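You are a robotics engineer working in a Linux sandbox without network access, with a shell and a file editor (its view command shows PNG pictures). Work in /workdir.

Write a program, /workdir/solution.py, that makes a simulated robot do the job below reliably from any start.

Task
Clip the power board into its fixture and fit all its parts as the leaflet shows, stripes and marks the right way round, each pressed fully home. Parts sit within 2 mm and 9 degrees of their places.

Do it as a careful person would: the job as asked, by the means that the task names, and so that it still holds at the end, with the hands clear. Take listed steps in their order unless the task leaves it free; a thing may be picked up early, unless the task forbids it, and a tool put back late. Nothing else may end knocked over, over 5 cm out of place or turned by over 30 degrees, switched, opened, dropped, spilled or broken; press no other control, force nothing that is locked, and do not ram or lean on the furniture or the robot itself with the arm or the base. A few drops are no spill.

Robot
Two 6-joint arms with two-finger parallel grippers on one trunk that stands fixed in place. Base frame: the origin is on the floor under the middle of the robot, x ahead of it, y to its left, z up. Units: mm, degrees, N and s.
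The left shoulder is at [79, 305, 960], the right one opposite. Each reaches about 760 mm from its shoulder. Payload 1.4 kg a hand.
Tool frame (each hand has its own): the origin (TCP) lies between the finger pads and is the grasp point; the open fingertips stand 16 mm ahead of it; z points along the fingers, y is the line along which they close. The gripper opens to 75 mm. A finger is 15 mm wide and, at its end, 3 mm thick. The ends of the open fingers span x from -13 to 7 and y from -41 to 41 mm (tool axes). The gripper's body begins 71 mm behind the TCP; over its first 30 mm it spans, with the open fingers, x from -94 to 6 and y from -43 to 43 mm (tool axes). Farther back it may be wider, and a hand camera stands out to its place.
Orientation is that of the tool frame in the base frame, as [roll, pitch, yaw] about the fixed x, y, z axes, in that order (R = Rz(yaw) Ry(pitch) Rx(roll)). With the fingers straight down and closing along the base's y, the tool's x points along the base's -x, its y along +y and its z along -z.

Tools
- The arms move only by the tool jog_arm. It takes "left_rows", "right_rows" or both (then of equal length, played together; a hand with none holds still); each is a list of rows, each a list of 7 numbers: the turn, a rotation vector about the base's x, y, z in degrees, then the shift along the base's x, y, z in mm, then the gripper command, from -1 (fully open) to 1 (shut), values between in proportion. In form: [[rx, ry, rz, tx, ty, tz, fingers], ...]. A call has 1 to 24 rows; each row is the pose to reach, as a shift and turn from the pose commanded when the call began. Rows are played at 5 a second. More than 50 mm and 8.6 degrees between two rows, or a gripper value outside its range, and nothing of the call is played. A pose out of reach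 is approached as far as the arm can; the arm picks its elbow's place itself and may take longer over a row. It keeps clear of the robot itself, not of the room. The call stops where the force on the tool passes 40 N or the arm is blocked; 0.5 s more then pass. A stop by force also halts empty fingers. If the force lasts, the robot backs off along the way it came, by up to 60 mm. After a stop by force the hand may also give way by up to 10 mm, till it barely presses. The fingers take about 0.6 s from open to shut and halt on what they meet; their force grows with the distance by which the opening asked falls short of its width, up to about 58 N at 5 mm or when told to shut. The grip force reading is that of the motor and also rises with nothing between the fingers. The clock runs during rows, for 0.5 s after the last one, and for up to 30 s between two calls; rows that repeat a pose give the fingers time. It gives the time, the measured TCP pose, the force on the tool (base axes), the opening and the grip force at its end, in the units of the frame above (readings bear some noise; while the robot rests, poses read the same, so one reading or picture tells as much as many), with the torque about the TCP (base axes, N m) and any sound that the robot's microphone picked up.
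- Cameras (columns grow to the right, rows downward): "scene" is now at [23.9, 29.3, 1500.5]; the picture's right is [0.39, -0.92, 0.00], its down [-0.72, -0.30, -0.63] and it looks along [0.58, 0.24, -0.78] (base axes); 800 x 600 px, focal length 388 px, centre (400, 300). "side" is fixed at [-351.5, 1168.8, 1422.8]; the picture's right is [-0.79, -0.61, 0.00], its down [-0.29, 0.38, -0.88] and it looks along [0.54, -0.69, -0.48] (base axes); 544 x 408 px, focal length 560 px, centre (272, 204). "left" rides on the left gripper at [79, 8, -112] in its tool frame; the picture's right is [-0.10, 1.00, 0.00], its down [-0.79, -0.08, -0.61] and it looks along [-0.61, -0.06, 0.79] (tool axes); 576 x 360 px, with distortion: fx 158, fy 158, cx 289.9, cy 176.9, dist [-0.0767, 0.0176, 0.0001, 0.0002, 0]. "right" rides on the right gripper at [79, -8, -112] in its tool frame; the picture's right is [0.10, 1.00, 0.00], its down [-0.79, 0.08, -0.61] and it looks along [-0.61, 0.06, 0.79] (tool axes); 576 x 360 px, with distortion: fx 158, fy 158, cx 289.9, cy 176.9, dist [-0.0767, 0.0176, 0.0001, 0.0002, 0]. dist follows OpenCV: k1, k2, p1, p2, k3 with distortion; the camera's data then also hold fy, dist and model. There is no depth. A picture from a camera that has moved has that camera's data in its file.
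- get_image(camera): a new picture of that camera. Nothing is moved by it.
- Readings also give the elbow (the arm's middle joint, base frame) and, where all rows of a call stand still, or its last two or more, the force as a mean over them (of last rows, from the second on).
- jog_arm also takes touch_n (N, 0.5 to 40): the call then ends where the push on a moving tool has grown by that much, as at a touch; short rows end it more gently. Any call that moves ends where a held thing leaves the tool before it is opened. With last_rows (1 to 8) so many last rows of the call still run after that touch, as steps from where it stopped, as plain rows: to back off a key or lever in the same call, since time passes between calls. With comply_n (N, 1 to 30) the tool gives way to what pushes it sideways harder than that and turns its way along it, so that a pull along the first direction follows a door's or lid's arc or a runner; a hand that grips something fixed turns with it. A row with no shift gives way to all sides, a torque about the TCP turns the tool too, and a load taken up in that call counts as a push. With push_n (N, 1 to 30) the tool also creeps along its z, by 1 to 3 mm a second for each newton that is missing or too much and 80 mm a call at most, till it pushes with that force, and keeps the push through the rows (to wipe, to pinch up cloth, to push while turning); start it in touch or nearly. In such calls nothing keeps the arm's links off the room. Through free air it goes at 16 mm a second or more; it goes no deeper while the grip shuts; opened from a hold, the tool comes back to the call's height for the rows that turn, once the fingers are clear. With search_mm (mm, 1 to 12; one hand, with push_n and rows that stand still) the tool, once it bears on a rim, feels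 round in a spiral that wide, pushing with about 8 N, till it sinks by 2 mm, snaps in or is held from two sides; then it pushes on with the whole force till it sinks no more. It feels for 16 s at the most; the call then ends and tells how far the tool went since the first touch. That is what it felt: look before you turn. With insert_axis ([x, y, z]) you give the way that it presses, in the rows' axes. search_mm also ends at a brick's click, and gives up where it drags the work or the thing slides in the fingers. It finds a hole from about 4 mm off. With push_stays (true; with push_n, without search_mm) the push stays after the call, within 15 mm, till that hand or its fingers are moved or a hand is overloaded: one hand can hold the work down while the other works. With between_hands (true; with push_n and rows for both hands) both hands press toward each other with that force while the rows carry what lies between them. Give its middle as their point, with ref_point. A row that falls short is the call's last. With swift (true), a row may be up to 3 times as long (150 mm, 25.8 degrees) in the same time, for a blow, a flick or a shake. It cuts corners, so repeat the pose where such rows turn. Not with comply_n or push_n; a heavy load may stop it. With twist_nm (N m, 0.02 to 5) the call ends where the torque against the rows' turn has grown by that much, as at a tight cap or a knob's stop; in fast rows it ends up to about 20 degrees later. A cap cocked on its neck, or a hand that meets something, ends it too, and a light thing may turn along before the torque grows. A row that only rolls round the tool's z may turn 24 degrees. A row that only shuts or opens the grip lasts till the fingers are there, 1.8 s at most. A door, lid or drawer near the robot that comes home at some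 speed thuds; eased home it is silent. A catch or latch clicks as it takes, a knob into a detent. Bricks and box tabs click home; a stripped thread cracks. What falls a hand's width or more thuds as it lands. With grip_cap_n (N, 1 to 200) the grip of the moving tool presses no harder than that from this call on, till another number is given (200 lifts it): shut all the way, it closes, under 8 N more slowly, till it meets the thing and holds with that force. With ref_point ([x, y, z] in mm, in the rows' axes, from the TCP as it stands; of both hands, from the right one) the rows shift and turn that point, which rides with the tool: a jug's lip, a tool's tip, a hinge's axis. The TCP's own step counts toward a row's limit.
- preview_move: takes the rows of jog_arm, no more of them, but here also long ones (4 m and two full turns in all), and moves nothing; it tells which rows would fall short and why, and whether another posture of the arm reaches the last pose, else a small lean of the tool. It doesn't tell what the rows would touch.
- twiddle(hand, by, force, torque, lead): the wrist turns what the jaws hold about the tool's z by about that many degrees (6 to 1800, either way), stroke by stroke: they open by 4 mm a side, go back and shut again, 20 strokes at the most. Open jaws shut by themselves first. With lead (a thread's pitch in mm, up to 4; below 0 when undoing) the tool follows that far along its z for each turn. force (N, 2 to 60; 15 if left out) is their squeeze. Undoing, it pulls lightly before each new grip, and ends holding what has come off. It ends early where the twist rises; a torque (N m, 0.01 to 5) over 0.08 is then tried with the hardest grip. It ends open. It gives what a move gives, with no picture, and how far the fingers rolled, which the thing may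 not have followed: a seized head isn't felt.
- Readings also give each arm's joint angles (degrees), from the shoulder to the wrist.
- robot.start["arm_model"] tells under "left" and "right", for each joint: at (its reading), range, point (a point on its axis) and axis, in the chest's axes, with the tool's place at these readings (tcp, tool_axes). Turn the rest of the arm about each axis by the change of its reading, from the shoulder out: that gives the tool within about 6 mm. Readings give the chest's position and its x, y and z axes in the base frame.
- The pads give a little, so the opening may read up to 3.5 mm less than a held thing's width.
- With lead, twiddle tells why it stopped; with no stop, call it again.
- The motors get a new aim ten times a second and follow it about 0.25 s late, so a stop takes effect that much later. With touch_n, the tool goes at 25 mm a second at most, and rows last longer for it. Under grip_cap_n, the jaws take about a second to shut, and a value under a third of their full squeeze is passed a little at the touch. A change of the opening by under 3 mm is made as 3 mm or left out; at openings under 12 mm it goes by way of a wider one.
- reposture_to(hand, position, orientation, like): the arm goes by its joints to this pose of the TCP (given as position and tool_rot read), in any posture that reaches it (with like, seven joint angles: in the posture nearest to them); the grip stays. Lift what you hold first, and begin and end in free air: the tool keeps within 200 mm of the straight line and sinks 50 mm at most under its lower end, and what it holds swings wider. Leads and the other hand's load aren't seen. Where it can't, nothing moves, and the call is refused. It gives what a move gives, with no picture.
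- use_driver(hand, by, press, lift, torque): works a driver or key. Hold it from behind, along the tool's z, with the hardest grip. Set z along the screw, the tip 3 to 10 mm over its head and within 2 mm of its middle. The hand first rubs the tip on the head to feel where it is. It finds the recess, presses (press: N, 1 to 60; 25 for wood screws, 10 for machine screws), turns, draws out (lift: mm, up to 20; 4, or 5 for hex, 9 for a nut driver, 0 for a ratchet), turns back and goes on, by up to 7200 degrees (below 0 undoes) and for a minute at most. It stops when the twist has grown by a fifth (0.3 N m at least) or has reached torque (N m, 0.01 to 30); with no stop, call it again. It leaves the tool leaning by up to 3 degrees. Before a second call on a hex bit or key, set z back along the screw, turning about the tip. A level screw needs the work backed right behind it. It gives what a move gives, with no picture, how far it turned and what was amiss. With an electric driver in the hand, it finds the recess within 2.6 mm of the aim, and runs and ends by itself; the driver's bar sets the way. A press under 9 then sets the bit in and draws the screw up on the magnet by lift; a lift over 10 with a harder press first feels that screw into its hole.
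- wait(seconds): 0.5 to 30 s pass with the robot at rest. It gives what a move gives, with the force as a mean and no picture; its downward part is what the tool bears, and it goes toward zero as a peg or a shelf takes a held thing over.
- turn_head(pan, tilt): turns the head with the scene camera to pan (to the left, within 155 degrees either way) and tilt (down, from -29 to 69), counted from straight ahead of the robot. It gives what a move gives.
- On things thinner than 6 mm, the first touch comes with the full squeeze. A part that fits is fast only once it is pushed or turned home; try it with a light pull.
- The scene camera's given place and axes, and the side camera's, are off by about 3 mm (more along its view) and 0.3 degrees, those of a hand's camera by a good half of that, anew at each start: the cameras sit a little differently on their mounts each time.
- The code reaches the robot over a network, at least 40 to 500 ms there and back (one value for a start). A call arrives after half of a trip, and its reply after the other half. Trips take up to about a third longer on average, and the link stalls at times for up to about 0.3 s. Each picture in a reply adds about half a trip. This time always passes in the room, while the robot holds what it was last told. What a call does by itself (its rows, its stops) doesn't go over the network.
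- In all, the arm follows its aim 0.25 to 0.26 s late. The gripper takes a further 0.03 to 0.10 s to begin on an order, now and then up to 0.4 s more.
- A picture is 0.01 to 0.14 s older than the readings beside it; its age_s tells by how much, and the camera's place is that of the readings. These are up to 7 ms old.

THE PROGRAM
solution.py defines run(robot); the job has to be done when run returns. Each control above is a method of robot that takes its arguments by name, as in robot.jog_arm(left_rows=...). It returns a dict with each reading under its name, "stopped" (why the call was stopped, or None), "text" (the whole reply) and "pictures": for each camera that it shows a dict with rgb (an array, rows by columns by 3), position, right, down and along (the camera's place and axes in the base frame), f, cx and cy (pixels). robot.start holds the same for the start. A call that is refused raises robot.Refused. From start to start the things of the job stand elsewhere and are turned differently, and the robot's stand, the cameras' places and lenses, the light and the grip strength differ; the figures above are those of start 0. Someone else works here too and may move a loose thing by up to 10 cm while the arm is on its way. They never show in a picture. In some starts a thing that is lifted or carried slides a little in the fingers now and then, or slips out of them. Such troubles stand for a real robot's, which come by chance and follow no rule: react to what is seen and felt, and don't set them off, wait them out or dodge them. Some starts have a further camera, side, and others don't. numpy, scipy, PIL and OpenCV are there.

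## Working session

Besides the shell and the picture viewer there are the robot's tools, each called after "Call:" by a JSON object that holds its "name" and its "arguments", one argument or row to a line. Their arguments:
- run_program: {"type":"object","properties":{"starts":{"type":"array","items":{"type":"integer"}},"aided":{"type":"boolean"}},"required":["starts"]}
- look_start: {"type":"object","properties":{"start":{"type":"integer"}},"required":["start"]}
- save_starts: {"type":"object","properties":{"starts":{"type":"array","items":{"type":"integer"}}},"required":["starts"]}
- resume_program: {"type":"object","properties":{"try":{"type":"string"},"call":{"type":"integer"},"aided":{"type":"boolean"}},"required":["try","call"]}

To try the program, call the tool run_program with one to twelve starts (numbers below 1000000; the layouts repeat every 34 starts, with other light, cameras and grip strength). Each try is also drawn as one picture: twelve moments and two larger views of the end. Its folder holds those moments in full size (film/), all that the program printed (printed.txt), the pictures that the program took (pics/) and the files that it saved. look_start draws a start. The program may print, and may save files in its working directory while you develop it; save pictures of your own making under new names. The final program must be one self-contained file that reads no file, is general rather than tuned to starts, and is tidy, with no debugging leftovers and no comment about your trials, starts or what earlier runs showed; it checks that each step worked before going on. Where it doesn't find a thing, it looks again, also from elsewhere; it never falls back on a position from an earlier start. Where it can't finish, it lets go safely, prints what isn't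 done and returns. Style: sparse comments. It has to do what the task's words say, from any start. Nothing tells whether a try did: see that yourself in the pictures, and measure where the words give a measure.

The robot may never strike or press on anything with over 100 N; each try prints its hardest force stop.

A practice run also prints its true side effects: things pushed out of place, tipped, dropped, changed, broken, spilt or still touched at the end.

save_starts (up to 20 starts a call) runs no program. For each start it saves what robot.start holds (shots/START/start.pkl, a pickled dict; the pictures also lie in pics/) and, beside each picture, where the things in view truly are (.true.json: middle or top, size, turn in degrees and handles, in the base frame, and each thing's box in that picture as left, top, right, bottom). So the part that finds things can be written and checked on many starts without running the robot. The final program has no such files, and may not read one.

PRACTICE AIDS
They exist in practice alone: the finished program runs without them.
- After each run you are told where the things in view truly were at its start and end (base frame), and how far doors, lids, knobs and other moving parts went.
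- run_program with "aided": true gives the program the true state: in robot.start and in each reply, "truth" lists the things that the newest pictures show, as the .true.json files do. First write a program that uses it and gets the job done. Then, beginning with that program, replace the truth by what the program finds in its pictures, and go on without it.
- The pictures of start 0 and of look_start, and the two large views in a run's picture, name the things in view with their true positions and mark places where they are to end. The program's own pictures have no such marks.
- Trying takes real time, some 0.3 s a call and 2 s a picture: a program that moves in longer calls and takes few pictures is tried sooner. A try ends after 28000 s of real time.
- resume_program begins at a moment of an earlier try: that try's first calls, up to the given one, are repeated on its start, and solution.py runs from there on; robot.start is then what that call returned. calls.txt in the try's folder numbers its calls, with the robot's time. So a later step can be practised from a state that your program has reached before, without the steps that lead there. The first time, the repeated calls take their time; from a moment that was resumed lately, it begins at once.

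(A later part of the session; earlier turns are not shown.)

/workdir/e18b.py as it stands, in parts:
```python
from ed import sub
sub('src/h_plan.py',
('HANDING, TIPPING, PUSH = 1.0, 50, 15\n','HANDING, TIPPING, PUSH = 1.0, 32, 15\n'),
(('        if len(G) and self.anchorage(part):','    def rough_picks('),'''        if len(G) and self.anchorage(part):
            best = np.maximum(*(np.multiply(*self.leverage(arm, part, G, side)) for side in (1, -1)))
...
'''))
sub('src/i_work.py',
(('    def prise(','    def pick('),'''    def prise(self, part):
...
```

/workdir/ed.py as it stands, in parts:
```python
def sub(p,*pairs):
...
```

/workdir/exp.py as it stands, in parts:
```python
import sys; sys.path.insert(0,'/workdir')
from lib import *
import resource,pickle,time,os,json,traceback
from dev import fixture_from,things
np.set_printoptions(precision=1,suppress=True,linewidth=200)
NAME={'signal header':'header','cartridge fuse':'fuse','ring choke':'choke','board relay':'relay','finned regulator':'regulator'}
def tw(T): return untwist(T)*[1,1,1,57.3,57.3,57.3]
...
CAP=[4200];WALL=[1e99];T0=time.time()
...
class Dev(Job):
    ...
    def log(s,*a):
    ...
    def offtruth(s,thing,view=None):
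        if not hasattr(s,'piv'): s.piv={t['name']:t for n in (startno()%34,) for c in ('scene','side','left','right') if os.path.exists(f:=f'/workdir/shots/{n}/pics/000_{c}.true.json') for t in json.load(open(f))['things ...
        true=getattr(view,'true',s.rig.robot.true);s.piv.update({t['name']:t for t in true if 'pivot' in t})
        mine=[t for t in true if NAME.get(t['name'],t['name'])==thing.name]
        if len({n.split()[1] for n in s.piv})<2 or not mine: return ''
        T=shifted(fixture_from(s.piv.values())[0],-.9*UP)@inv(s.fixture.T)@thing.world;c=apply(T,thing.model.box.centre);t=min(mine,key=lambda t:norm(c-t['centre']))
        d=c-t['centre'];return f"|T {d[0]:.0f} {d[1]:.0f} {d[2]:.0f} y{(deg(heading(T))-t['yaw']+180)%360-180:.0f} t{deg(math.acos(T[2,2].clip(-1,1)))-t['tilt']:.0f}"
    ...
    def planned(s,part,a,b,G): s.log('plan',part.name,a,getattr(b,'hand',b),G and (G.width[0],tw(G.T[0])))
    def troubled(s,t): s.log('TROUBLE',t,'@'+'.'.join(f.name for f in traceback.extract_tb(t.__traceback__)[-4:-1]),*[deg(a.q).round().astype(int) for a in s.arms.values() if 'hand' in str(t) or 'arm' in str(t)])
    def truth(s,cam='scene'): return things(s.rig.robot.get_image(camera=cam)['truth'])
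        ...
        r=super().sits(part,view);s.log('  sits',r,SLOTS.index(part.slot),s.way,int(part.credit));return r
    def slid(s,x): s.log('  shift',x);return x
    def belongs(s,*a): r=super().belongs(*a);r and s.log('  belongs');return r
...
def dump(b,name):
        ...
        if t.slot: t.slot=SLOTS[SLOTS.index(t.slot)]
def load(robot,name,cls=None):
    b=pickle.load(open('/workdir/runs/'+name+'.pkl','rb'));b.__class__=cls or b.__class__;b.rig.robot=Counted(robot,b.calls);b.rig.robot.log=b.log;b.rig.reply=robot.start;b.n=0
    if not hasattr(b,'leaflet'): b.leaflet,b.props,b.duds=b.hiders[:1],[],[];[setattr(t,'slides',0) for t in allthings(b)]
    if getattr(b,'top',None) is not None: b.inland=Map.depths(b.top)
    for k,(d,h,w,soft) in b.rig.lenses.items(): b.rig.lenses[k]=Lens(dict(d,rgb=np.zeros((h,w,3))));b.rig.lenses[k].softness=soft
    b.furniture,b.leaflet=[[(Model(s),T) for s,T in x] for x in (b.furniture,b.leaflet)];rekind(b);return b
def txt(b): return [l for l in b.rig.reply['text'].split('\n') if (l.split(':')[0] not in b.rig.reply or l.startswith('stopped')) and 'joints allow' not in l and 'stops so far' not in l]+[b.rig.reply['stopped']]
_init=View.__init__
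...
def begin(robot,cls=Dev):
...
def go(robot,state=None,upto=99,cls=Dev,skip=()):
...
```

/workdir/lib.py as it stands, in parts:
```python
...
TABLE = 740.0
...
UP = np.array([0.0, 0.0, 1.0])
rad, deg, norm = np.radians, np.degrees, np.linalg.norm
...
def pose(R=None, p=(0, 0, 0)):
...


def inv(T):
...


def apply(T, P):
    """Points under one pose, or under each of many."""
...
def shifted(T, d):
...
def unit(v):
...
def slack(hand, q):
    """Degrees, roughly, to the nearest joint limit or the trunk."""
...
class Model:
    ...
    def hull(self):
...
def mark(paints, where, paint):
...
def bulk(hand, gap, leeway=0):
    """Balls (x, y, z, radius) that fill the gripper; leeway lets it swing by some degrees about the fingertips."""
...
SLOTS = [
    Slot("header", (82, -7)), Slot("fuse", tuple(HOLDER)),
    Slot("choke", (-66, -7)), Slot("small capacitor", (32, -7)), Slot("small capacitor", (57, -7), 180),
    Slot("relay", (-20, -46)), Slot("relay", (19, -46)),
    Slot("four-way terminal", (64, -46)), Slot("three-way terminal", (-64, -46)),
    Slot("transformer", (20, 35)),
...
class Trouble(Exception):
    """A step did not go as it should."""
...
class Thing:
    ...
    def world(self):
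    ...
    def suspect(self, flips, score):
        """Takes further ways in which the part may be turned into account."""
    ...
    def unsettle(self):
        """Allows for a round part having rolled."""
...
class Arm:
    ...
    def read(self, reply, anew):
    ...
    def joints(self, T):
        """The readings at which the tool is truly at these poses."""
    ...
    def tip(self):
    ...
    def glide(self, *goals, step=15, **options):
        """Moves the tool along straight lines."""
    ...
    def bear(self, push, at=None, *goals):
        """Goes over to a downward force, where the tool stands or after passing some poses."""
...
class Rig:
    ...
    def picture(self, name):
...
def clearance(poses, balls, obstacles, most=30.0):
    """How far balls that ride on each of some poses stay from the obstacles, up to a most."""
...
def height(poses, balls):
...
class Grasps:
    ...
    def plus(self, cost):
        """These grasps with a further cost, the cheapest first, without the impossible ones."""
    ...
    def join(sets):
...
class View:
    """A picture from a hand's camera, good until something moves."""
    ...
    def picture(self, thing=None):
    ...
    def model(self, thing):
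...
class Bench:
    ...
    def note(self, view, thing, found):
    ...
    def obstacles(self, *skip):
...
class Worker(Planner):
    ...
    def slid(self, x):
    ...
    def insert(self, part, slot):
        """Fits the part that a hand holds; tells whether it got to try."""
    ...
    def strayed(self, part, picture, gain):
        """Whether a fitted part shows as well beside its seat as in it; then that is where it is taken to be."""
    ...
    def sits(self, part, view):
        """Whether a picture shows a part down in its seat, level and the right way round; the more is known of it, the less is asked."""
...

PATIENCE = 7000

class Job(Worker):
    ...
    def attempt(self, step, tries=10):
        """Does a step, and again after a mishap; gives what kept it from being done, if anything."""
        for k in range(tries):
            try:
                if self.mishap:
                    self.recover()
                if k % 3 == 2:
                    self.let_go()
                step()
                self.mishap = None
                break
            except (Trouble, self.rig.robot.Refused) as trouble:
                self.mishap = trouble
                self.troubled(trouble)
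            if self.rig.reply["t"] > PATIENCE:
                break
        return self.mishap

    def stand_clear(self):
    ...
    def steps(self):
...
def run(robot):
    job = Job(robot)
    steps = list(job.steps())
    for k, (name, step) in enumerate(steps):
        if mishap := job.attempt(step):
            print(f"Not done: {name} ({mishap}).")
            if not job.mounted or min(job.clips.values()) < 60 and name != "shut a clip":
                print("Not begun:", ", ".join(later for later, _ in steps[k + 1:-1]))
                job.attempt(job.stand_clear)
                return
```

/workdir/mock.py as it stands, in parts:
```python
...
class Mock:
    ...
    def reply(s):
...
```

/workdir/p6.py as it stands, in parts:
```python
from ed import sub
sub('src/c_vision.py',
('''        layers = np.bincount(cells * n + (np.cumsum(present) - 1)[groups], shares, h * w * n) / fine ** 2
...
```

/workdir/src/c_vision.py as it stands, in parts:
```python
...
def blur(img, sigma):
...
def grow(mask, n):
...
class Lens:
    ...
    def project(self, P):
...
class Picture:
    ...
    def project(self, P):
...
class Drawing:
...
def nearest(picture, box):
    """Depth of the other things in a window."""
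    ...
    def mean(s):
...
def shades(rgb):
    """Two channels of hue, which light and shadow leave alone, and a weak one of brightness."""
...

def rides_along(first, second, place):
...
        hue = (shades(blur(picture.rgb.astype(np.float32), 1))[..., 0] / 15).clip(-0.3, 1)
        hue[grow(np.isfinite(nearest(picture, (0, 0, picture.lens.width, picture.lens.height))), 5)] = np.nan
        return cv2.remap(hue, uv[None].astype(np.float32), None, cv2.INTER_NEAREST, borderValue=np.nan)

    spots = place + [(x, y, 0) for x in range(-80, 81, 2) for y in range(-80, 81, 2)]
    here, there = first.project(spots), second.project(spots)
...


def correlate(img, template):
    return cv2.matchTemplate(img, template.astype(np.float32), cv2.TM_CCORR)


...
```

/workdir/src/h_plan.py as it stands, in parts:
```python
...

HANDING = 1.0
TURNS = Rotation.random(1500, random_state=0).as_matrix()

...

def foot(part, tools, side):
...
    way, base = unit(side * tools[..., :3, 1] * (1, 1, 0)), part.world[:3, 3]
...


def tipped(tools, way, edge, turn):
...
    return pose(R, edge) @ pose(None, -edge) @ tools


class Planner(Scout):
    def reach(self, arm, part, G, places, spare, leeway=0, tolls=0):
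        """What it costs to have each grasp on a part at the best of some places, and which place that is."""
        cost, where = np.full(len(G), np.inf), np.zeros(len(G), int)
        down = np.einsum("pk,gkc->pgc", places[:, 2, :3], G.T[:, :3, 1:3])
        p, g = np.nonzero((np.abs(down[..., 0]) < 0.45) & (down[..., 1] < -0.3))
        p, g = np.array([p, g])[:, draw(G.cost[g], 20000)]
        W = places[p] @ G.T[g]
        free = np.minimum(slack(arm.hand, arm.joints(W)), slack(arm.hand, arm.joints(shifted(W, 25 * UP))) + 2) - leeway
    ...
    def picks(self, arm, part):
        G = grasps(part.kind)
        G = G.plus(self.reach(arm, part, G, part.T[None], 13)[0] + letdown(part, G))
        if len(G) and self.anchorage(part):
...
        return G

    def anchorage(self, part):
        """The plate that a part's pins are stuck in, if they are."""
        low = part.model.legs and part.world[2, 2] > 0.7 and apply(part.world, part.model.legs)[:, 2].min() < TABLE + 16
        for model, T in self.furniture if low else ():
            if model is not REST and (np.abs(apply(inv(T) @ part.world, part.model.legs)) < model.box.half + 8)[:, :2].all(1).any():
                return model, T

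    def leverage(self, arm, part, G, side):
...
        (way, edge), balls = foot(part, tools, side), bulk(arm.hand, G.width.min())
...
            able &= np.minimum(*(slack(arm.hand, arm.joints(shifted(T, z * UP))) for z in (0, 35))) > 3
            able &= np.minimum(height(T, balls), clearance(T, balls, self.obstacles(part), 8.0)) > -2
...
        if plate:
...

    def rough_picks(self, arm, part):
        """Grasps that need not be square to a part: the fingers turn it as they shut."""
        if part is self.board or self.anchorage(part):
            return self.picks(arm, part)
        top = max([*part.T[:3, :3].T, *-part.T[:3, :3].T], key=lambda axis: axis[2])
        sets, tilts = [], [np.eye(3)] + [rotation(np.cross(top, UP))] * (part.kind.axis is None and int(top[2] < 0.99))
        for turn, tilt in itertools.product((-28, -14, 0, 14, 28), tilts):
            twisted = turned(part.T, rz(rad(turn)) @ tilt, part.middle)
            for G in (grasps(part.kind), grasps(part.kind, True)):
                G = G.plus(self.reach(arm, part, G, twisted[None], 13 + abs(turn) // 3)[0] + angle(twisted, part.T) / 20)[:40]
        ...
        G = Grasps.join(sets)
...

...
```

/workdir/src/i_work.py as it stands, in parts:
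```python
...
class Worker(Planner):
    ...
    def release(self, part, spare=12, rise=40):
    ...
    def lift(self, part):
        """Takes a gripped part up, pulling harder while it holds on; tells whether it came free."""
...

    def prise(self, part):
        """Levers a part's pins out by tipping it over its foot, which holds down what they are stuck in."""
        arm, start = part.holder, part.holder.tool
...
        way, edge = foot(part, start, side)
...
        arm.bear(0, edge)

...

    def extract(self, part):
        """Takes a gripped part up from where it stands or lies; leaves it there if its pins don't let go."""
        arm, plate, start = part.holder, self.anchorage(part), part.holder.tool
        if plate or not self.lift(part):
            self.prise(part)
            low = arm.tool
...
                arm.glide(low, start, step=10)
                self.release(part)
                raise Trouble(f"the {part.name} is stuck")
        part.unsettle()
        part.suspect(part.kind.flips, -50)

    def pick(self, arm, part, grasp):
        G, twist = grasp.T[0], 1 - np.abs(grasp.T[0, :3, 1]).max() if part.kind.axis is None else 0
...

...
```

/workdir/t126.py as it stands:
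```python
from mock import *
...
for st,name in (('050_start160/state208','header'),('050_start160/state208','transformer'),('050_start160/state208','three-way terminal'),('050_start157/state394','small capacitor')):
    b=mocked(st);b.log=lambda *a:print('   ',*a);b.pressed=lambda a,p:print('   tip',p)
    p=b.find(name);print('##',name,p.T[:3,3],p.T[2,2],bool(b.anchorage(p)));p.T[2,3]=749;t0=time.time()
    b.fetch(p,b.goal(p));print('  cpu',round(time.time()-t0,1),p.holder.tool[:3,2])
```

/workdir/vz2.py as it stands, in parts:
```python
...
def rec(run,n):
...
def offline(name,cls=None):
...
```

```bash
cd /workdir && cat > e18c.py <<'E'
from ed import sub
sub('src/c_vision.py',
('''def correlate(img, template):''','''def rides_along(first, second, place):
    """Whether the pink around a place has moved with the camera from one picture to the next."""
    def pink(picture, uv):
        hue = (shades(blur(picture.rgb.astype(np.float32), 1))[..., 0] / 15).clip(-0.3, 1)
        hue[grow(np.isfinite(nearest(picture, (0, 0, picture.lens.width, picture.lens.height))), 5)] = np.nan
        return cv2.remap(hue, uv[None].astype(np.float32), None, cv2.INTER_NEAREST, borderValue=np.nan)

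    spots = place + [(x, y, 0) for x in range(-80, 81, 2) for y in range(-80, 81, 2)]
    here, there = first.project(spots), second.project(spots)
    before = pink(first, here)
    return np.nansum((pink(second, there) - before) ** 2 - (pink(second, here) - before) ** 2) > 0


def correlate(img, template):'''))
sub('src/h_plan.py',
('HANDING, TIPPING, PUSH = 1.0, 32, 15\n','HANDING = 1.0\n'),
(('def foot(','class Planner'),'''def foot(part, tools, side):
    """The way toward one of the fingers on a standing part, and the edge of its foot on that side."""
    way, base = unit(side * tools[..., :3, 1] * (1, 1, 0)), part.world[:3, 3]
    along = unit(way @ part.world[:3, :3] * (1, 1, 0))
    return way, base + (along * (along @ part.model.hull.T).max(-1, keepdims=True)) @ part.world[:3, :3].T


def tipped(tools, way, edge, turn):
    R = Rotation.from_rotvec(rad(turn)[..., None] * np.cross(UP, way)).as_matrix()
    return pose(R, edge) @ pose(None, -edge) @ tools


'''),
(('        if len(G) and self.anchorage(part):','    def anchorage('),'''        if len(G) and self.anchorage(part):
            worth = np.maximum(*(self.leverage(arm, part, G, side)[0] for side in (1, -1)))
            return G.plus(5 * (worth.max() - worth) + 3 * (1 + (part.T @ G.T)[:, 2, 2]))
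        return G

'''),
(('    def leverage(','    def rough_picks('),'''    def leverage(self, arm, part, G, side):
        """How well each grasp levers a standing part out by tipping it toward a finger, and how far it tips it."""
        tools, plate, full = part.world @ G.T, self.anchorage(part), np.maximum(deg(np.arctan(11 / G.width)), 20)
        (way, edge), balls = foot(part, tools, side), bulk(arm.hand, G.width.min())
        able, share, footing = np.ones(len(G), bool), 0, 1
        for k in range(1, 5):
            T = tipped(tools, way, edge, full * k / 4)
            able &= np.minimum(*(slack(arm.hand, arm.joints(shifted(T, z * UP))) for z in (0, 35))) > 3
            able &= np.minimum(height(T, balls), clearance(T, balls, self.obstacles(part), 8.0)) > -2
            share = share + able / 4
        if plate:
            spots = apply(inv(plate[1]), edge + np.arange(0, 100, 10)[:, None, None] * way)
            footing = 0.05 + (np.abs(spots) < plate[0].box.half)[..., :2].all(2).mean(0)
        return (share + 2 * way @ part.world[:3, 2]) * footing, share * full

'''))
sub('src/i_work.py',
(('    def prise(','    def pick('),'''    def prise(self, part):
        """Levers a part's pins out by tipping it over its foot, which holds down what they are stuck in."""
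        arm, start = part.holder, part.holder.tool
        _, turn, side = max((*np.ravel(self.leverage(arm, part, part.grasp, side)), side) for side in (1, -1))
        way, edge = foot(part, start, side)
        arm.bear(13, edge)
        for turns in np.linspace(0, turn, 13)[1:].reshape(3, 4):
            arm.bear(13, edge, *tipped(start, way, edge, turns))
        arm.bear(0, edge)

    def drags(self, arm, plate):
        """Whether a plate follows a little move of a hand."""
        before, way = View(self, arm).picture(), plate[1][:3, :3] @ np.sign(apply(inv(plate[1]), self.fixture.middle))
        arm.glide(shifted(arm.tool, 8 * way), step=5)
        return rides_along(before, View(self, arm).picture(), np.r_[arm.tip[:2], TABLE + 9])

    def extract(self, part):
        """Takes a gripped part up from where it stands or lies; leaves it there if its pins don't let go."""
        arm, plate, start = part.holder, self.anchorage(part), part.holder.tool
        if plate or not self.lift(part):
            self.prise(part)
            low = arm.tool
            if not self.lift(part) or plate and self.drags(arm, plate):
                arm.glide(low, start, step=10)
                self.release(part)
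                raise Trouble(f"the {part.name} is stuck")
        part.unsettle()
        part.suspect(part.kind.flips, -50)

'''))
E
python e18c.py && python build.py && sed -i 's/^for st,name/import lib;_r=lib.rides_along;lib.rides_along=lambda *a:print("   rides",_r(*a))\nfor st,name/' t126.py && python t126.py 2>&1 | tail -24 | cut -c1-150; grep -n "note(\|weighed\|identified\|furnished\|charted\|dabbed\|pressed\|slid(\|turned_round\|planned\|troubled\|learned" src/*.py
```

```text
## header [ 486.2 -245.8  752.4] 0.9983596945180953 True
    plan header 1.4971643597534097 right (np.int64(24), array([  3.5,   0. ,  24.2, 175.3,   0. , -41. ]))
   rides True
  cpu 1.3 [ 0.1  0.6 -0.8]
## transformer [ 627.5 -374.2  750.6] 0.9995238694405228 True
    plan transformer inf None None
   rides True
    plan transformer 0.326920002354454 left (np.int64(42), array([   0. ,   -7.3,   24.1, -102.6,  102.6,   39.8]))
  cpu 8.2 [ 0.4 -0.5 -0.7]
## three-way terminal [354.9 195.9 752.4] 0.9998509817063681 True
    plan three-way terminal 3.357603116239103 left (np.int64(30), array([  0. ,   0.5,  23.6, 125.9, 125.9,  -2.9]))
   rides True
  cpu 8.0 [ 0.1 -0.3 -0.9]
## small capacitor [ 598.3 -166.2  752.1] 0.9997657435477436 True
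    plan small capacitor inf None None
   rides True
    plan small capacitor 0.5385156962428724 left (np.int64(16), array([   2.9,   -0.2,   22.4, -170. ,    4.6,   55.9]))
  cpu 8.6 [ 0.5 -0.2 -0.9]
src/d_robot.py:149:        self.learned(short)
src/d_robot.py:153:    def learned(self, short):
src/f_cell.py:67:        self.bench.weighed(part, ways, fits)
src/f_cell.py:80:        self.bench.note(self, thing, found)
src/f_cell.py:97:        self.bench.note(self, thing, found)
src/f_cell.py:110:        self.bench.note(self, part, found)
src/f_cell.py:141:    def note(self, view, thing, found):
src/f_cell.py:144:    def weighed(self, part, ways, fits):
src/g_find.py:128:        self.furnished(fits)
src/g_find.py:131:    def furnished(self, finds):
src/g_find.py:163:        self.charted(view, oddness)
src/g_find.py:182:            self.furnished([found])
src/g_find.py:187:    def charted(self, *a):
src/g_find.py:252:        self.identified(place, found)
src/g_find.py:307:    def identified(self, *a):
src/i_work.py:24:    """The search for the holes that a held thing goes into: it is dabbed down wherever they are likeliest to be.
src/i_work.py:67:        self.bench.dabbed(self.part, len(self.landings), self.spot, self.landings[-1], self.level)
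src/i_work.py:155:        moved = self.slid(norm(a - b, axis=1).mean()) > 1.8 + 0.7 * part.slides and now.gain > then.gain + 15
src/i_work.py:160:    def slid(self, x):
src/i_work.py:299:    def dabbed(self, *a):
src/i_work.py:308:            self.pressed(arm, push)
src/i_work.py:310:        self.pressed(arm, 0)
src/i_work.py:312:    def pressed(self, *a):
src/i_work.py:342:        self.dabbed(part, 99, off, off, seen)
src/i_work.py:439:        self.note(view, part, found)
src/i_work.py:443:        self.turned_round(off)
src/i_work.py:479:    def turned_round(self, *a):
src/j_job.py:57:            self.planned(part, cost, arm, grasp)
src/j_job.py:65:    def planned(self, *a):
src/j_job.py:164:        self.note(view, self.board, found)
src/j_job.py:197:            self.planned(part, direct, options.cost.min(initial=np.inf), None)
src/j_job.py:287:                self.troubled(trouble)
src/j_job.py:297:    def troubled(self, trouble):
```

```bash
cd /workdir && sed -n '/^class Scout/,$p' src/g_find.py; cat build.py; which pyflakes pylint ruff flake8; python -c "import pyflakes" 
```

```text
class Scout(Bench):
    def nearer(self, place):
        return self.arms["left" if place[1] > 0 else "right"]

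    def spare(self):
        return [part for part in self.parts if not part.slot and not part.holder]

    def bodies(self, own=None):
        """What hides the table from the head's camera, or from an arm's own: the robot, and the parts that are held or fitted."""
        balls = np.concatenate([limbs(arm.hand, arm.q)[:-2] for arm in self.arms.values() if arm is not own])
        arms = Model([Solid("black", *[near(c, 55) for c in P]) for P in balls])
        hands = [(gripper(arm.hand, round(arm.gap), arm is not own), arm.tool) for arm in self.arms.values()]
        return [(PLINTH, np.eye(4)), (arms, np.eye(4))] + hands + self.loose(self.board, *self.spare())

    def find_fixture(self, view):
        found = view.locate(OPEN_FIXTURE, TABLE + 11.1, range(-130, -45, 8))
        if found.match < 0.4:
            raise Trouble("the fixture is not to be seen")
        level = pose(rz(heading(found.T)), (*found.T[:2, 3], TABLE + 11.1))
        self.fixture = Thing(self.belief, "fixture", Kind(OPEN_FIXTURE), level, spread(0.01, 0.001))
        self.clips = dict.fromkeys(PIVOTS, 0)

    def find_board(self, view):
        for reach in (60, 800):
            found = view.locate(BOARD.model, TABLE + 18, range(0, 360, 6), 6, 4, view.greenest(), reach)
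            if found.match > 0.5 and found.presence > 0.3 and found.gain > 0:
                break
        else:
            raise Trouble("the board is not to be seen")
        self.board = Thing(self.belief, "board", BOARD, found.T, spread(6, 4))
        self.board.rivals = [(pose(rz(math.pi)), 0.0)]

    def find_leaflet(self, picture):
        F, found = self.fixture.T, []
        for x in (-120, 0, 120):
            poses = [pose(F[:3, :3] @ rz(rad(turn)), apply(F, (x, 240, TABLE - F[2, 3]))) for turn in range(-30, 31, 6)]
            found += Search(picture, apply(poses[5], LEAFLET.middle), 280, 100).best(LEAFLET, poses, 1)
        fits = [fit(picture, LEAFLET, T, spread((12, 12, 0.1), (0.5, 0.1, 4)), (4, 2.5, 1.5, 0.8)) for _, T in found]
        self.furnished(fits)
        return [(LEAFLET, e.T) for e in sorted(fits, key=lambda e: -e.gain)[:1] if e.match > 0.2 and e.presence > 0.3]

    def furnished(self, finds):
        pass

    def survey(self, pan=0, least=13):
        """Goes over the whole table with the head's camera; gives the places where unknown things lie."""
        for arm in self.arms.values():
            self.park(arm)
        self.rig.take(self.rig.robot.turn_head(pan=pan, tilt=56))
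        picture, self.unknown = self.rig.picture("scene"), []
        self.chart(replace(picture, others=self.bodies()))
        view = Map(replace(picture, others=self.bodies() + self.leaflet))
        oddness = view.oddness(self.flats()) * self.top
        self.plain = Map.depths(self.top & view.plain & (oddness < 9))
        for part in self.spare():
            cover = view.cover([(part.model, part.T)])
            if (cover & view.shown).sum() > 0.7 * cover.sum() and np.mean(oddness[cover & view.shown] > 8) < 0.2:
                self.parts.remove(part)
        return self.strays(view, oddness, least)

    def overlook(self, patch, least=13):
        """The same for a patch of the table, with a hand's camera."""
        arm = self.nearer(patch.middle)
        self.make_way(arm, patch.middle)
        if not self.face(arm, patch):
            return []
        shot = View(self, arm)
        if patch is self.fixture:
            shot.observe(patch)
        view = Map(replace(shot.picture(), others=self.bodies(arm) + self.leaflet))
        return self.strays(view, view.oddness(self.flats()) * (self.top | view.table()), least)

    def strays(self, view, oddness, least):
        self.charted(view, oddness)
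        self.lookout = view.source.camera[:3, 3]
        if not self.mounted:
            oddness[(np.abs(apply(inv(self.fixture.T), Map.POINTS)[..., :2]) < (93, 58)).all(2)] *= 1.8
        return view.blobs(oddness * ~grow(view.cover(self.loose(self.mounted and self.board, *self.tentative())), 3), least)

    def chart(self, picture):
        """Finds the big things."""
        view = Map(picture)
        self.top = view.table()
        self.inland = Map.depths(self.top)
        if not self.fixture:
            self.find_fixture(view)
        if not self.board:
            self.find_board(view)
        self.leaflet = self.leaflet or self.find_leaflet(picture)
        self.furniture, ahead = [], deg(heading(self.fixture.T))
        for model, span in zip(PLATES + (REST,), (45, 90, 90)):
            found = Map(replace(picture, others=picture.others + self.leaflet + self.flats())).locate(model, TABLE, ahead + np.arange(-span, span, 9))
            self.furnished([found])
            if found.match > 0.4 and found.presence > 0.3 and found.gain > 0:
                self.furniture.append((model, found.T))
        self.props = [] if self.mounted else [(Model([Solid("white", 100, 85, (-40, -3))]), self.board.T)]

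    def charted(self, *a):
        pass

    def flats(self):
        return self.furniture + [(FIXTURE, self.fixture.T), (BOARD.model, self.board.T)] + self.clip_poses()

    def bare(self, spots):
        return Map.at(self.plain, spots) > 27

    def ground(self, place, radius):
        """The lowest and the highest level that a thing at some place may lie on."""
        ring = np.array([(r * math.cos(a), r * math.sin(a)) for r in (0, radius / 2, radius) for a in rad(range(0, 360, 45))])
        levels = np.arange(TABLE, TABLE + 25, 0.5)
        P = np.dstack([np.broadcast_to((place[:2] + ring)[:, None], (len(ring), len(levels), 2)), np.tile(levels, (len(ring), 1))])
        inside = np.any([model.distance(apply(inv(T), P)) < 0.25 for model, T in self.flats() if model is not CLIP], 0)
        tops = np.where(inside, levels, TABLE).max(1)
        return tops.min(), tops.max()

    def sieve(self, picture, place):
        def on_table(spots):
            return Map.at(self.top, spots) | (norm((spots - place)[:, :2], axis=1) < 25)
        picture = replace(picture, others=picture.others + self.leaflet)
        return Sieve(picture, np.r_[place[:2], np.mean(self.ground(place, 15)) + 12], 28, self.flats(), on_table)

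    def guesses(self, search, place, name):
        """The poses in which a kind of part would explain a picture best, with the doubt that goes with each."""
        kind = KINDS[name]
        size, found = norm(kind.model.box.half), []
        low, high = self.ground(place, size)
        level, uneven = (low + high) / 2, min(high - low, 10)
        starts = search.best(kind.model, lying(kind.rests, place, level, 20 - 5 * kind.shiny), 8, -500 * kind.shiny)
        starts = [search.climb(kind.model, *start, range(0 if uneven > 2 and k < 4 else 2, 3)) for k, start in enumerate(starts)]
        if kind.shiny:
            fins = Search(search.picture, np.r_[place[:2], level + 12], 30, 35, grain=0.02)
            for start in fins.best(kind.model, lying(kind.rests[:1], place, low, 8), 2):
                starts.append((0, fins.climb(kind.model, *start, range(3))[1]))
        for gain, T in starts:
            cov = spread((5, 5, 3 + uneven / 2), (5 + uneven / 2, 5 + uneven / 2, 8), pose(T[:3, :3].T, kind.model.middle))
            cov += spread(0, 30 * (np.arange(3) == kind.axis))
            estimate = fit(search.picture, kind.model, T, cov, (1.2, 0.7, 0, 0))
            plausible = estimate.match + estimate.presence / 2 > 0.72 and min(estimate.match, estimate.presence) > 0.3
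            if estimate.striking or plausible and estimate.last.light > 0.47 and (estimate.gain > -30 or estimate.presence > 0.6):
                found.append(((estimate.gain + 0.6 * gain) * (1 - 0.15 * kind.oddity(estimate.T)), estimate, T, cov))
        return sorted(found, key=lambda guess: -guess[0])

    def missing(self):
        return [name for name in KINDS if sum(part.name == name and part.merit > TRUSTED for part in self.parts) < sum(slot.kind == name for slot in SLOTS)]

    def classify(self, picture, place, wanted, least=0.075):
        """The kinds of part that a picture may show at a place, the best first: score, merit (that for its size), name and guesses."""
        search, level, likely, found = self.sieve(picture, place), np.mean(self.ground(place, 15)), [], []
        keen = wanted if len(wanted) < 3 else ()
        for name, kind in KINDS.items():
            rests = kind.rests if name in keen else kind.rests[:6:2]
            likely += [(*best, name) for best in search.best(kind.model, lying(rests, place, level, 30), 1, -100 - 400 * kind.shiny)]
        likely.sort(key=lambda entry: -entry[0])
        for k, (gain, T, name) in enumerate(likely):
            model = KINDS[name].model
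            if name in keen or k < 3 and gain > 0.3 * likely[0][0] or name in wanted and KINDS[name].shiny:
                guesses = self.guesses(search, apply(T, model.middle) if gain > 0 else place, name)
                guesses = [guess for guess in guesses if norm((apply(guess[1].T, model.middle) - place)[:2]) < 50]
                size = ConvexHull(model.hull).area * (picture.lens.f / norm(T[:3, 3] - picture.camera[:3, 3])) ** 1.5
                if guesses and guesses[0][0] > least * size and not self.belongs(picture, guesses[0][1]):
                    score = guesses[0][0] * 0.6 ** sum(dud == name and norm((spot - place)[:2]) < 20 for dud, spot in self.duds)
                    found.append((score, score / size + TRUSTED * guesses[0][1].striking, name, guesses))
        self.identified(place, found)
        return sorted(found, key=lambda entry: -entry[0])

    def identify(self, lump):
        """Takes stock of the part at a lump's place, from a second side where the first leaves doubt."""
        place, arm, done = lump.middle, self.nearer(lump.middle), False
        self.make_way(arm, place)
        for lead, least in ((1.6, 0.13), (0.5, 0.075)):
            if done or not self.face(arm, lump, shun=[(lump.model, lump.T)]):
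                break
            view = View(self, arm)
            lump.eyes.append(apply(inv(lump.T), arm.eye))
            while self.missing() and not self.explained(place):
                found = self.classify(view.picture(), place, self.missing(), least)
                score, merit, name, guesses = next((entry for entry in found if entry[2] in self.missing()), (0, 0, None, None))
                if score <= lead * max([0] + [entry[0] for entry in found if entry[2] != name]) or not self.enter(view, merit, name, guesses):
                    break
                done = True
        if not done and len(self.missing()) < 3:
            self.barren.append(place)

    def enter(self, view, merit, name, guesses):
        """Notes a part in place of the tentative ones there; tells whether the looks from different sides make it certain."""
        part = Thing(self.belief, name, KINDS[name], guesses[0][1].T, np.eye(6))
        earlier = [old for old in self.tentative() if norm(old.middle - part.middle) < 15]
        self.parts = [old for old in self.parts if old not in earlier] + [part]
        self.recognise(view, part, guesses)
        part.spotted = view.arm.eye
        part.merit = merit + sum(old.merit for old in earlier if old.name == name and norm(old.spotted - part.spotted) > 50)
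        return part.merit > TRUSTED

    def explained(self, place):
        """Whether a known part lies at a place, or stood in the way when that was seen."""
        line = place + np.outer(range(0, 31, 6), unit(self.lookout - place))
        return any(part.merit > TRUSTED and (part.model.distance(apply(inv(part.world), line)) < (11, 4, 2, 2, 2, 2)).any() for part in self.parts)

    def belongs(self, picture, found):
        """Whether what looks like a part is as well explained by one of the big things."""
        whole = np.zeros(picture.rgb.shape[:2])
        for model, T in self.flats():
            if found.last and model.distance(apply(inv(T), found.T[:3, 3])) < 30:
                c = fit(picture, model, T, spread(3, 4 if model is CLIP else 0.6), (2, 1, 0, 0)).last
                if c:
                    whole[c.cut] = np.maximum(whole[c.cut], c.gains)
        return not found.last or np.minimum(whole[found.last.cut], found.last.gains).clip(0).sum() > 0.6 * found.last.gains.clip(0).sum()

    def recognise(self, view, part, guesses):
        """Takes the best guess for a part's pose, and keeps the others in mind."""
        (_, best, T, cov), kind = guesses[0], part.kind
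        part.put(T, cov)
        view.accept(part, view.measure(part, best.T))
        part.rivals = []
        part.suspect(kind.flips + [inv(best.T) @ other.T for _, other, _, _ in guesses[1:]], 0)
        view.weigh(part)

    def identified(self, *a):
        pass

    def in_fixture(self, place):
        return (np.abs(apply(inv(self.fixture.T), place)[:2]) < (140, 100)).all()

    def inspect(self, places):
        """Takes a close look at the places that no known part accounts for; till the board is in, only in the fixture."""
        kept = [lump for lump in self.unknown if all(norm((lump[1][:3, 3] - place)[:2]) > 30 for place in places)]
        self.unknown = [(LUMP.model, pose(None, (*place[:2], TABLE))) for place in places] + kept
        while self.missing():
            efforts = [self.effort(T[:3, 3]) + 400 * k / len(self.missing()) if self.mounted or self.in_fixture(T[:3, 3]) else np.inf for k, (_, T) in enumerate(self.unknown)]
            if not np.isfinite(efforts).any():
                return
            lump = Thing(Belief(), "lump", LUMP, self.unknown.pop(int(np.argmin(efforts)))[1], np.eye(6))
            if not self.explained(lump.middle) and all(norm(lump.middle - place) > 12 for place in self.barren):
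                self.identify(lump)
        self.unknown = []

    def effort(self, place):
        return norm(self.nearer(place).tip - place)

    def take_stock(self):
        """Looks for the missing parts, with the head and then from the hands, till all are known."""
        patches = [partial(self.overlook, Thing(Belief(), "patch", BOARD, pose(None, (x, s * y, TABLE)), np.eye(6)))
                   for x, y in ((260, 200), (260, 620), (520, 480), (580, 150)) for s in (-1, 1)]
        self.barren = []
        for look in (self.survey, *patches[:2], partial(self.overlook, self.fixture, 7), partial(self.survey, 0, 8), *patches[2:],
                     partial(self.survey, 25, 7), partial(self.survey, -25, 7)):
            self.inspect(look())
            if not self.missing():
                return
import glob,sys
s=''.join(open(f).read() for f in sorted(glob.glob('/workdir/src/*.py')))
open('/workdir/lib.py','w').write(s)
if len(sys.argv)>1: open('/workdir/solution.py','w').write(s)which: no pyflakes in (/usr/local/sbin:/usr/local/bin:/usr/sbin:/usr/bin:/sbin:/bin)
which: no pylint in (/usr/local/sbin:/usr/local/bin:/usr/sbin:/usr/bin:/sbin:/bin)
which: no ruff in (/usr/local/sbin:/usr/local/bin:/usr/sbin:/usr/bin:/sbin:/bin)
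which: no flake8 in (/usr/local/sbin:/usr/local/bin:/usr/sbin:/usr/bin:/sbin:/bin)
Traceback (most recent call last):
  File "<string>", line 1, in <module>
    import pyflakes
ModuleNotFoundError: No module named 'pyflakes'
```

```bash
cd /workdir && ls runs/052_start24 | grep -v "^fit\|^shot" | head -20; sed -n 10,14p runs/052_start24/calls.txt | cut -c1-400; grep "^.* == " runs/050_start152/log.txt | tail -2; df -h /workdir | tail -1; du -sh runs/050_start152; for s in 152 154 156 158 164 165 166 183; do grep -c TROUBLE runs/050_start$s/log.txt; done
```

```text
calls.txt
film
film.png
learn.txt
log.txt
odd001.jpg
pics
printed.txt
scene001.pkl
scene001.png
solution.py
10 30.1 s jog_arm
11 30.5 s get_image
12 33.5 s jog_arm
13 33.9 s get_image
14 39.8 s jog_arm
3233 == 22 take the hands clear call 1821 cpu 568 MB 304
3247 == end call 1824 cpu 568 MB 304
/dev/vda        252G   18G   64G  22% /
403M	runs/050_start152
11
6
4
7
6
1
2
9
```

```bash
cd /workdir && cat > e18d.py <<'E'
from ed import sub
sub('src/j_job.py',
('PATIENCE = 7000','PATIENCE = 4000'),
('except (Trouble, self.rig.robot.Refused) as trouble:','except (Trouble, self.rig.robot.Refused, ValueError, IndexError) as trouble:'),
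('''            if self.rig.reply["t"] > PATIENCE:
                break
        return self.mishap
''','''            if self.overdue:
                break
        return self.mishap

    @property
    def overdue(self):
        return self.rig.reply["t"] > PATIENCE
'''),
('''            if not job.mounted or min(''','''            if job.overdue or not job.mounted or min('''))
E
python e18d.py && cat > build.py <<'E'
import glob,sys,re,time
s=''.join(open(f).read() for f in sorted(glob.glob('/workdir/src/*.py')))
open('/workdir/lib.py','w').write(s)
H='note|weighed|identified|furnished|charted|dabbed|pressed|turned_round|planned|troubled|learned|slid'
t=re.sub(rf'\n    def ({H})\(self.*\):\n        (pass|return x)\n','',s)
t=t.replace('self.slid(norm(a - b, axis=1).mean())','norm(a - b, axis=1).mean()')
t=re.sub(rf'(?m)^ +self\.(bench\.)?({H})\(.*\n','',t)
assert not re.search(rf'\b({H})\(',t);compile(t,'final','exec')
open('/workdir/final.py','w').write(t)
if sys.argv[1:]==['final']: open('/workdir/solution.py','w').write(t)
elif sys.argv[1:2]==['logged']:
    e=open('/workdir/exp.py').read().replace("import sys; sys.path.insert(0,'/workdir')\n",'import sys\n').replace('from dev import fixture_from,things\n','')
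    e=e[:e.index('        if not hasattr(s,\'piv\')')]+"        return ''\n"+e[e.index('    def note('):e.index('def load(')]+e[e.index('def txt('):e.index('def go(')]
    e=e.replace("            return r\n        return f","            with open('replies.pkl','ab') as o: pickle.dump((k,kw,{**r,'pictures':{c:{**p,'rgb':None} for c,p in r.get('pictures',{}).items()}}),o)\n            return r\n        return f")
    e+=f'''
import lib
CAP[0]=9000;WALL[0]={int(time.time())+int(sys.argv[2])}
def attempt(s,step,tries=10):
    s.stage=getattr(s,'stage',-1)+1;s.mishap=s.mishap and Trouble(str(s.mishap));s.mark(f'{{s.stage}} '+([n for n,_ in s.steps()]+['x'])[s.stage]);return Job.attempt(s,step,tries)
Dev.attempt=attempt
def run(robot):
    pickle.dump(robot.start,open('start.pkl','wb'));b=begin(robot);lib.Job=lambda r:b
    try: lib.run(robot);b.mark('end')
    except SystemExit: b.log('FAILED cap');print('cap')
'''
    open('/workdir/solution.py','w').write(f"import sys, types\nfor name, text in (('lib', {s!r}), ('exp', {e!r})):\n    module = sys.modules[name] = types.ModuleType(name)\n    exec(compile(text, name + '.py', 'exec'), module.__dict__)\nrun = module.run\n")
E
sed -i "s/def troubled(s,t): s.log('TROUBLE',t,/def troubled(s,t): s.log('TROUBLE',t if isinstance(t,Trouble) else repr(t),/" exp.py
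python - <<'E'
s=open('/workdir/exp.py').read()
s=s.replace("    def slid(s,x):","    def strayed(s,part,*a): r=super().strayed(part,*a);r and s.log('  strayed',part.name,tw(inv(s.board.T@part.slot.seat)@part.T));return r\n    def drags(s,*a): r=super().drags(*a);s.log('  drags',r);return r\n    def prise(s,part): s.log('  prise',part.name,part.width,part.world[2,2]);super().prise(part)\n    def slid(s,x):")
open('/workdir/exp.py','w').write(s)
E
python build.py logged 10500 && diff <(cat lib.py) final.py | grep -c '^[<>]'; wc final.py; cat t118.py | head -20; cat t123.py | sed -n 1,30p | cut -c1-220
```

```text
57
  3230  20328 163418 final.py
from mock import *
for st in ('049_start144','049_start137','049_start142'):
    f=sorted(glob.glob(f'/workdir/runs/{st}/state*.pkl'),key=lambda f:int(f.split('state')[1][:-4]))[16]
    b=mocked(f[14:-4]);b.log=lambda *a:0
    p=b.find('large capacitor');c,arm,G=b.first_grasp(p,b.board.T@SLOTS[-1].entry);b.pick(arm,p,G);t0=time.time()
    for a in b.arms.values():
        p.holder=a;T=b.parking(a);print(T[:3,3],b.exposure(T[:3,3]),end='; ')
    p.holder=arm
    for k in range(3):
        b.meet(p,b.showings(p),0);print(apply(inv(b.fixture.T),p.middle).round(),round(float(b.exposure(p.middle)),2),unit(p.model.middle-apply(inv(p.world),b.other(arm).eye)),end=' ')
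    b.park(arm);print(time.time()-t0)
    v=View(b,arm);print(v.measure(b.board).match,len(b.built_in()))
from vz2 import *
import re
from multiprocessing import Pool
cv2.setNumThreads(1)
S=[]
for f in sorted(glob.glob('runs/049_start*/log.txt')+glob.glob('runs/050*/log.txt')):
    L=open(f).read().split('\n');B=None
    for a,b in zip(L,L[1:]):
        if ' see ' in a and ' board ' in a: B=int(a.split()[2])
        if ' sits ' in b and (m:=re.search(r'\|T (\S+) (\S+) (\S+) y(\S+) t(\S+)',a)):
            x,y,z,yaw,t=map(float,m.groups());S.append((f[5:-8],int(a.split()[2]),B,int(b.split()[3]),max(abs(x),abs(y),abs(z))<3.5,b.split()[2]=='True'))
def one(s):
    run,n,B,slot,good,said=s;P,d=rec(run,n);kind=KINDS[d['name']];m=kind.model
    seat0=pickle.load(open(f'runs/{run}/fit{B:03d}.pkl','rb'))['T']@SLOTS[slot].seat;out=[];rng=np.random.default_rng(n)
    for far in (0,4,8,14) if good else (0,):
        a=rng.integers(4)*math.pi/2+rng.normal()*.2;seat=seat0@pose(None,far*np.array([math.cos(a),math.sin(a),0]))
        cov=spread((.7,.7,3),(3,3,1),pose(None,m.middle));e=fit(P,m,seat,cov)
        tight=spread((1,1,.5),(1,1,2),pose(None,m.middle));e0=fit(P,m,seat,tight)
        f=Search(P,apply(seat,m.middle),norm(m.box.half),16).best(m,[seat],1)
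        e1=fit(P,m,f[0][1],tight) if f else e0
        sh=lambda e:norm(apply(inv(seat)@e.T,m.middle)[:2]-m.middle[:2])
        off=inv(seat)@e.T;eye=apply(inv(seat),P.camera[:3,3]);way=apply(off,m.middle)-m.middle;ax=0 if kind.axis==0 else 2
        old=(e.convincing(.4) or e.match>.7) and norm(np.cross(way,unit(eye-m.middle)))<3 and off[ax,ax]>math.cos(rad(15))
        out.append(dict(run=run,n=n,name=d['name'],far=far if good else -1,old=old,g=e.gain,m=e.match,p=e.presence,g0=e0.gain,m0=e0.match,p0=e0.presence,s0=sh(e0),g1=e1.gain,m1=e1.match,p1=e1.presence,s1=sh(e1),dist=norm
    return out
with Pool(4) as p: R=sum(p.map(one,S,20),[])
pickle.dump(R,open('sit.pkl','wb'));print(len(S),len(R))
```

```bash
cd /workdir && cat > t130.py <<'E'
from vz2 import *
import re
for run in ('050_start153','050_start152'):
    f=sorted(glob.glob(f'/workdir/runs/{run}/state*.pkl'),key=lambda f:int(f.split('state')[1][:-4]))[-1];b=offline(f[14:-4]);b.note=lambda *a:0;b.log=lambda *a:0
    L=open(f'runs/{run}/log.txt').read().split('\n');out=[]
    for a,c in list(zip(L,L[1:]))[-90:]:
        if ' see ' in a and ' board ' in a: b.board.T=pickle.load(open(f'runs/{run}/fit{int(a.split()[2]):03d}.pkl','rb'))['T']
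        if ' sits ' in c:
            P,d=rec(run,int(a.split()[2]));k=int(c.split()[3]);p=next(p for p in b.parts if p.slot is SLOTS[k])
            class V: picture=lambda t:P;arm=type('A',(),dict(eye=P.camera[:3,3]))
            out.append(f"{k}{'+' if b.sits(p,V) else '-'+str((inv(b.board.T@p.slot.seat)@p.T)[:2,3].round())}")
    print(run,*out)
E
python t130.py; mkdir -p /tmp/lg && cd /tmp/lg && python - <<'E'
import runpy,pickle
run=runpy.run_path('/workdir/solution.py')['run']
class R:
    start=pickle.load(open('/workdir/shots/0/start.pkl','rb'));Refused=KeyError
    def jog_arm(s,**k): return dict(s.start,t=99999,stopped=None)
    turn_head=jog_arm
    def preview_move(s,**k): return s.start
run(R());print(open('log.txt').read());import os;print(os.listdir('.'))
E
cd /workdir; grep -c "/workdir" solution.py; python build.py logged 10500
```

```text
050_start153 12+ 11+ 6+ 5-[-13.  -1.] 8+ 2+ 1+ 5-[-13.  -1.] 7+ 9+ 11+ 0+ 6+ 10+ 5-[-12.  -1.] 3+ 4+ 12+ 8+ 2+ 1+
050_start152 12+ 2+ 8+ 11+ 5+ 1+ 10+ 12+ 7+ 9+ 6+ 11+ 0+ 5+ 4+ 3+ 1+ 2+ 8+ 10+ 12+ 7+ 9+ 6+ 11+ 0+ 5+ 4+ 3+ 1+
cap
0 == 0 find the things call 0 cpu 0 MB 124
0 FAILED cap

['log.txt', 'state0.pkl', 'start.pkl']
0
```

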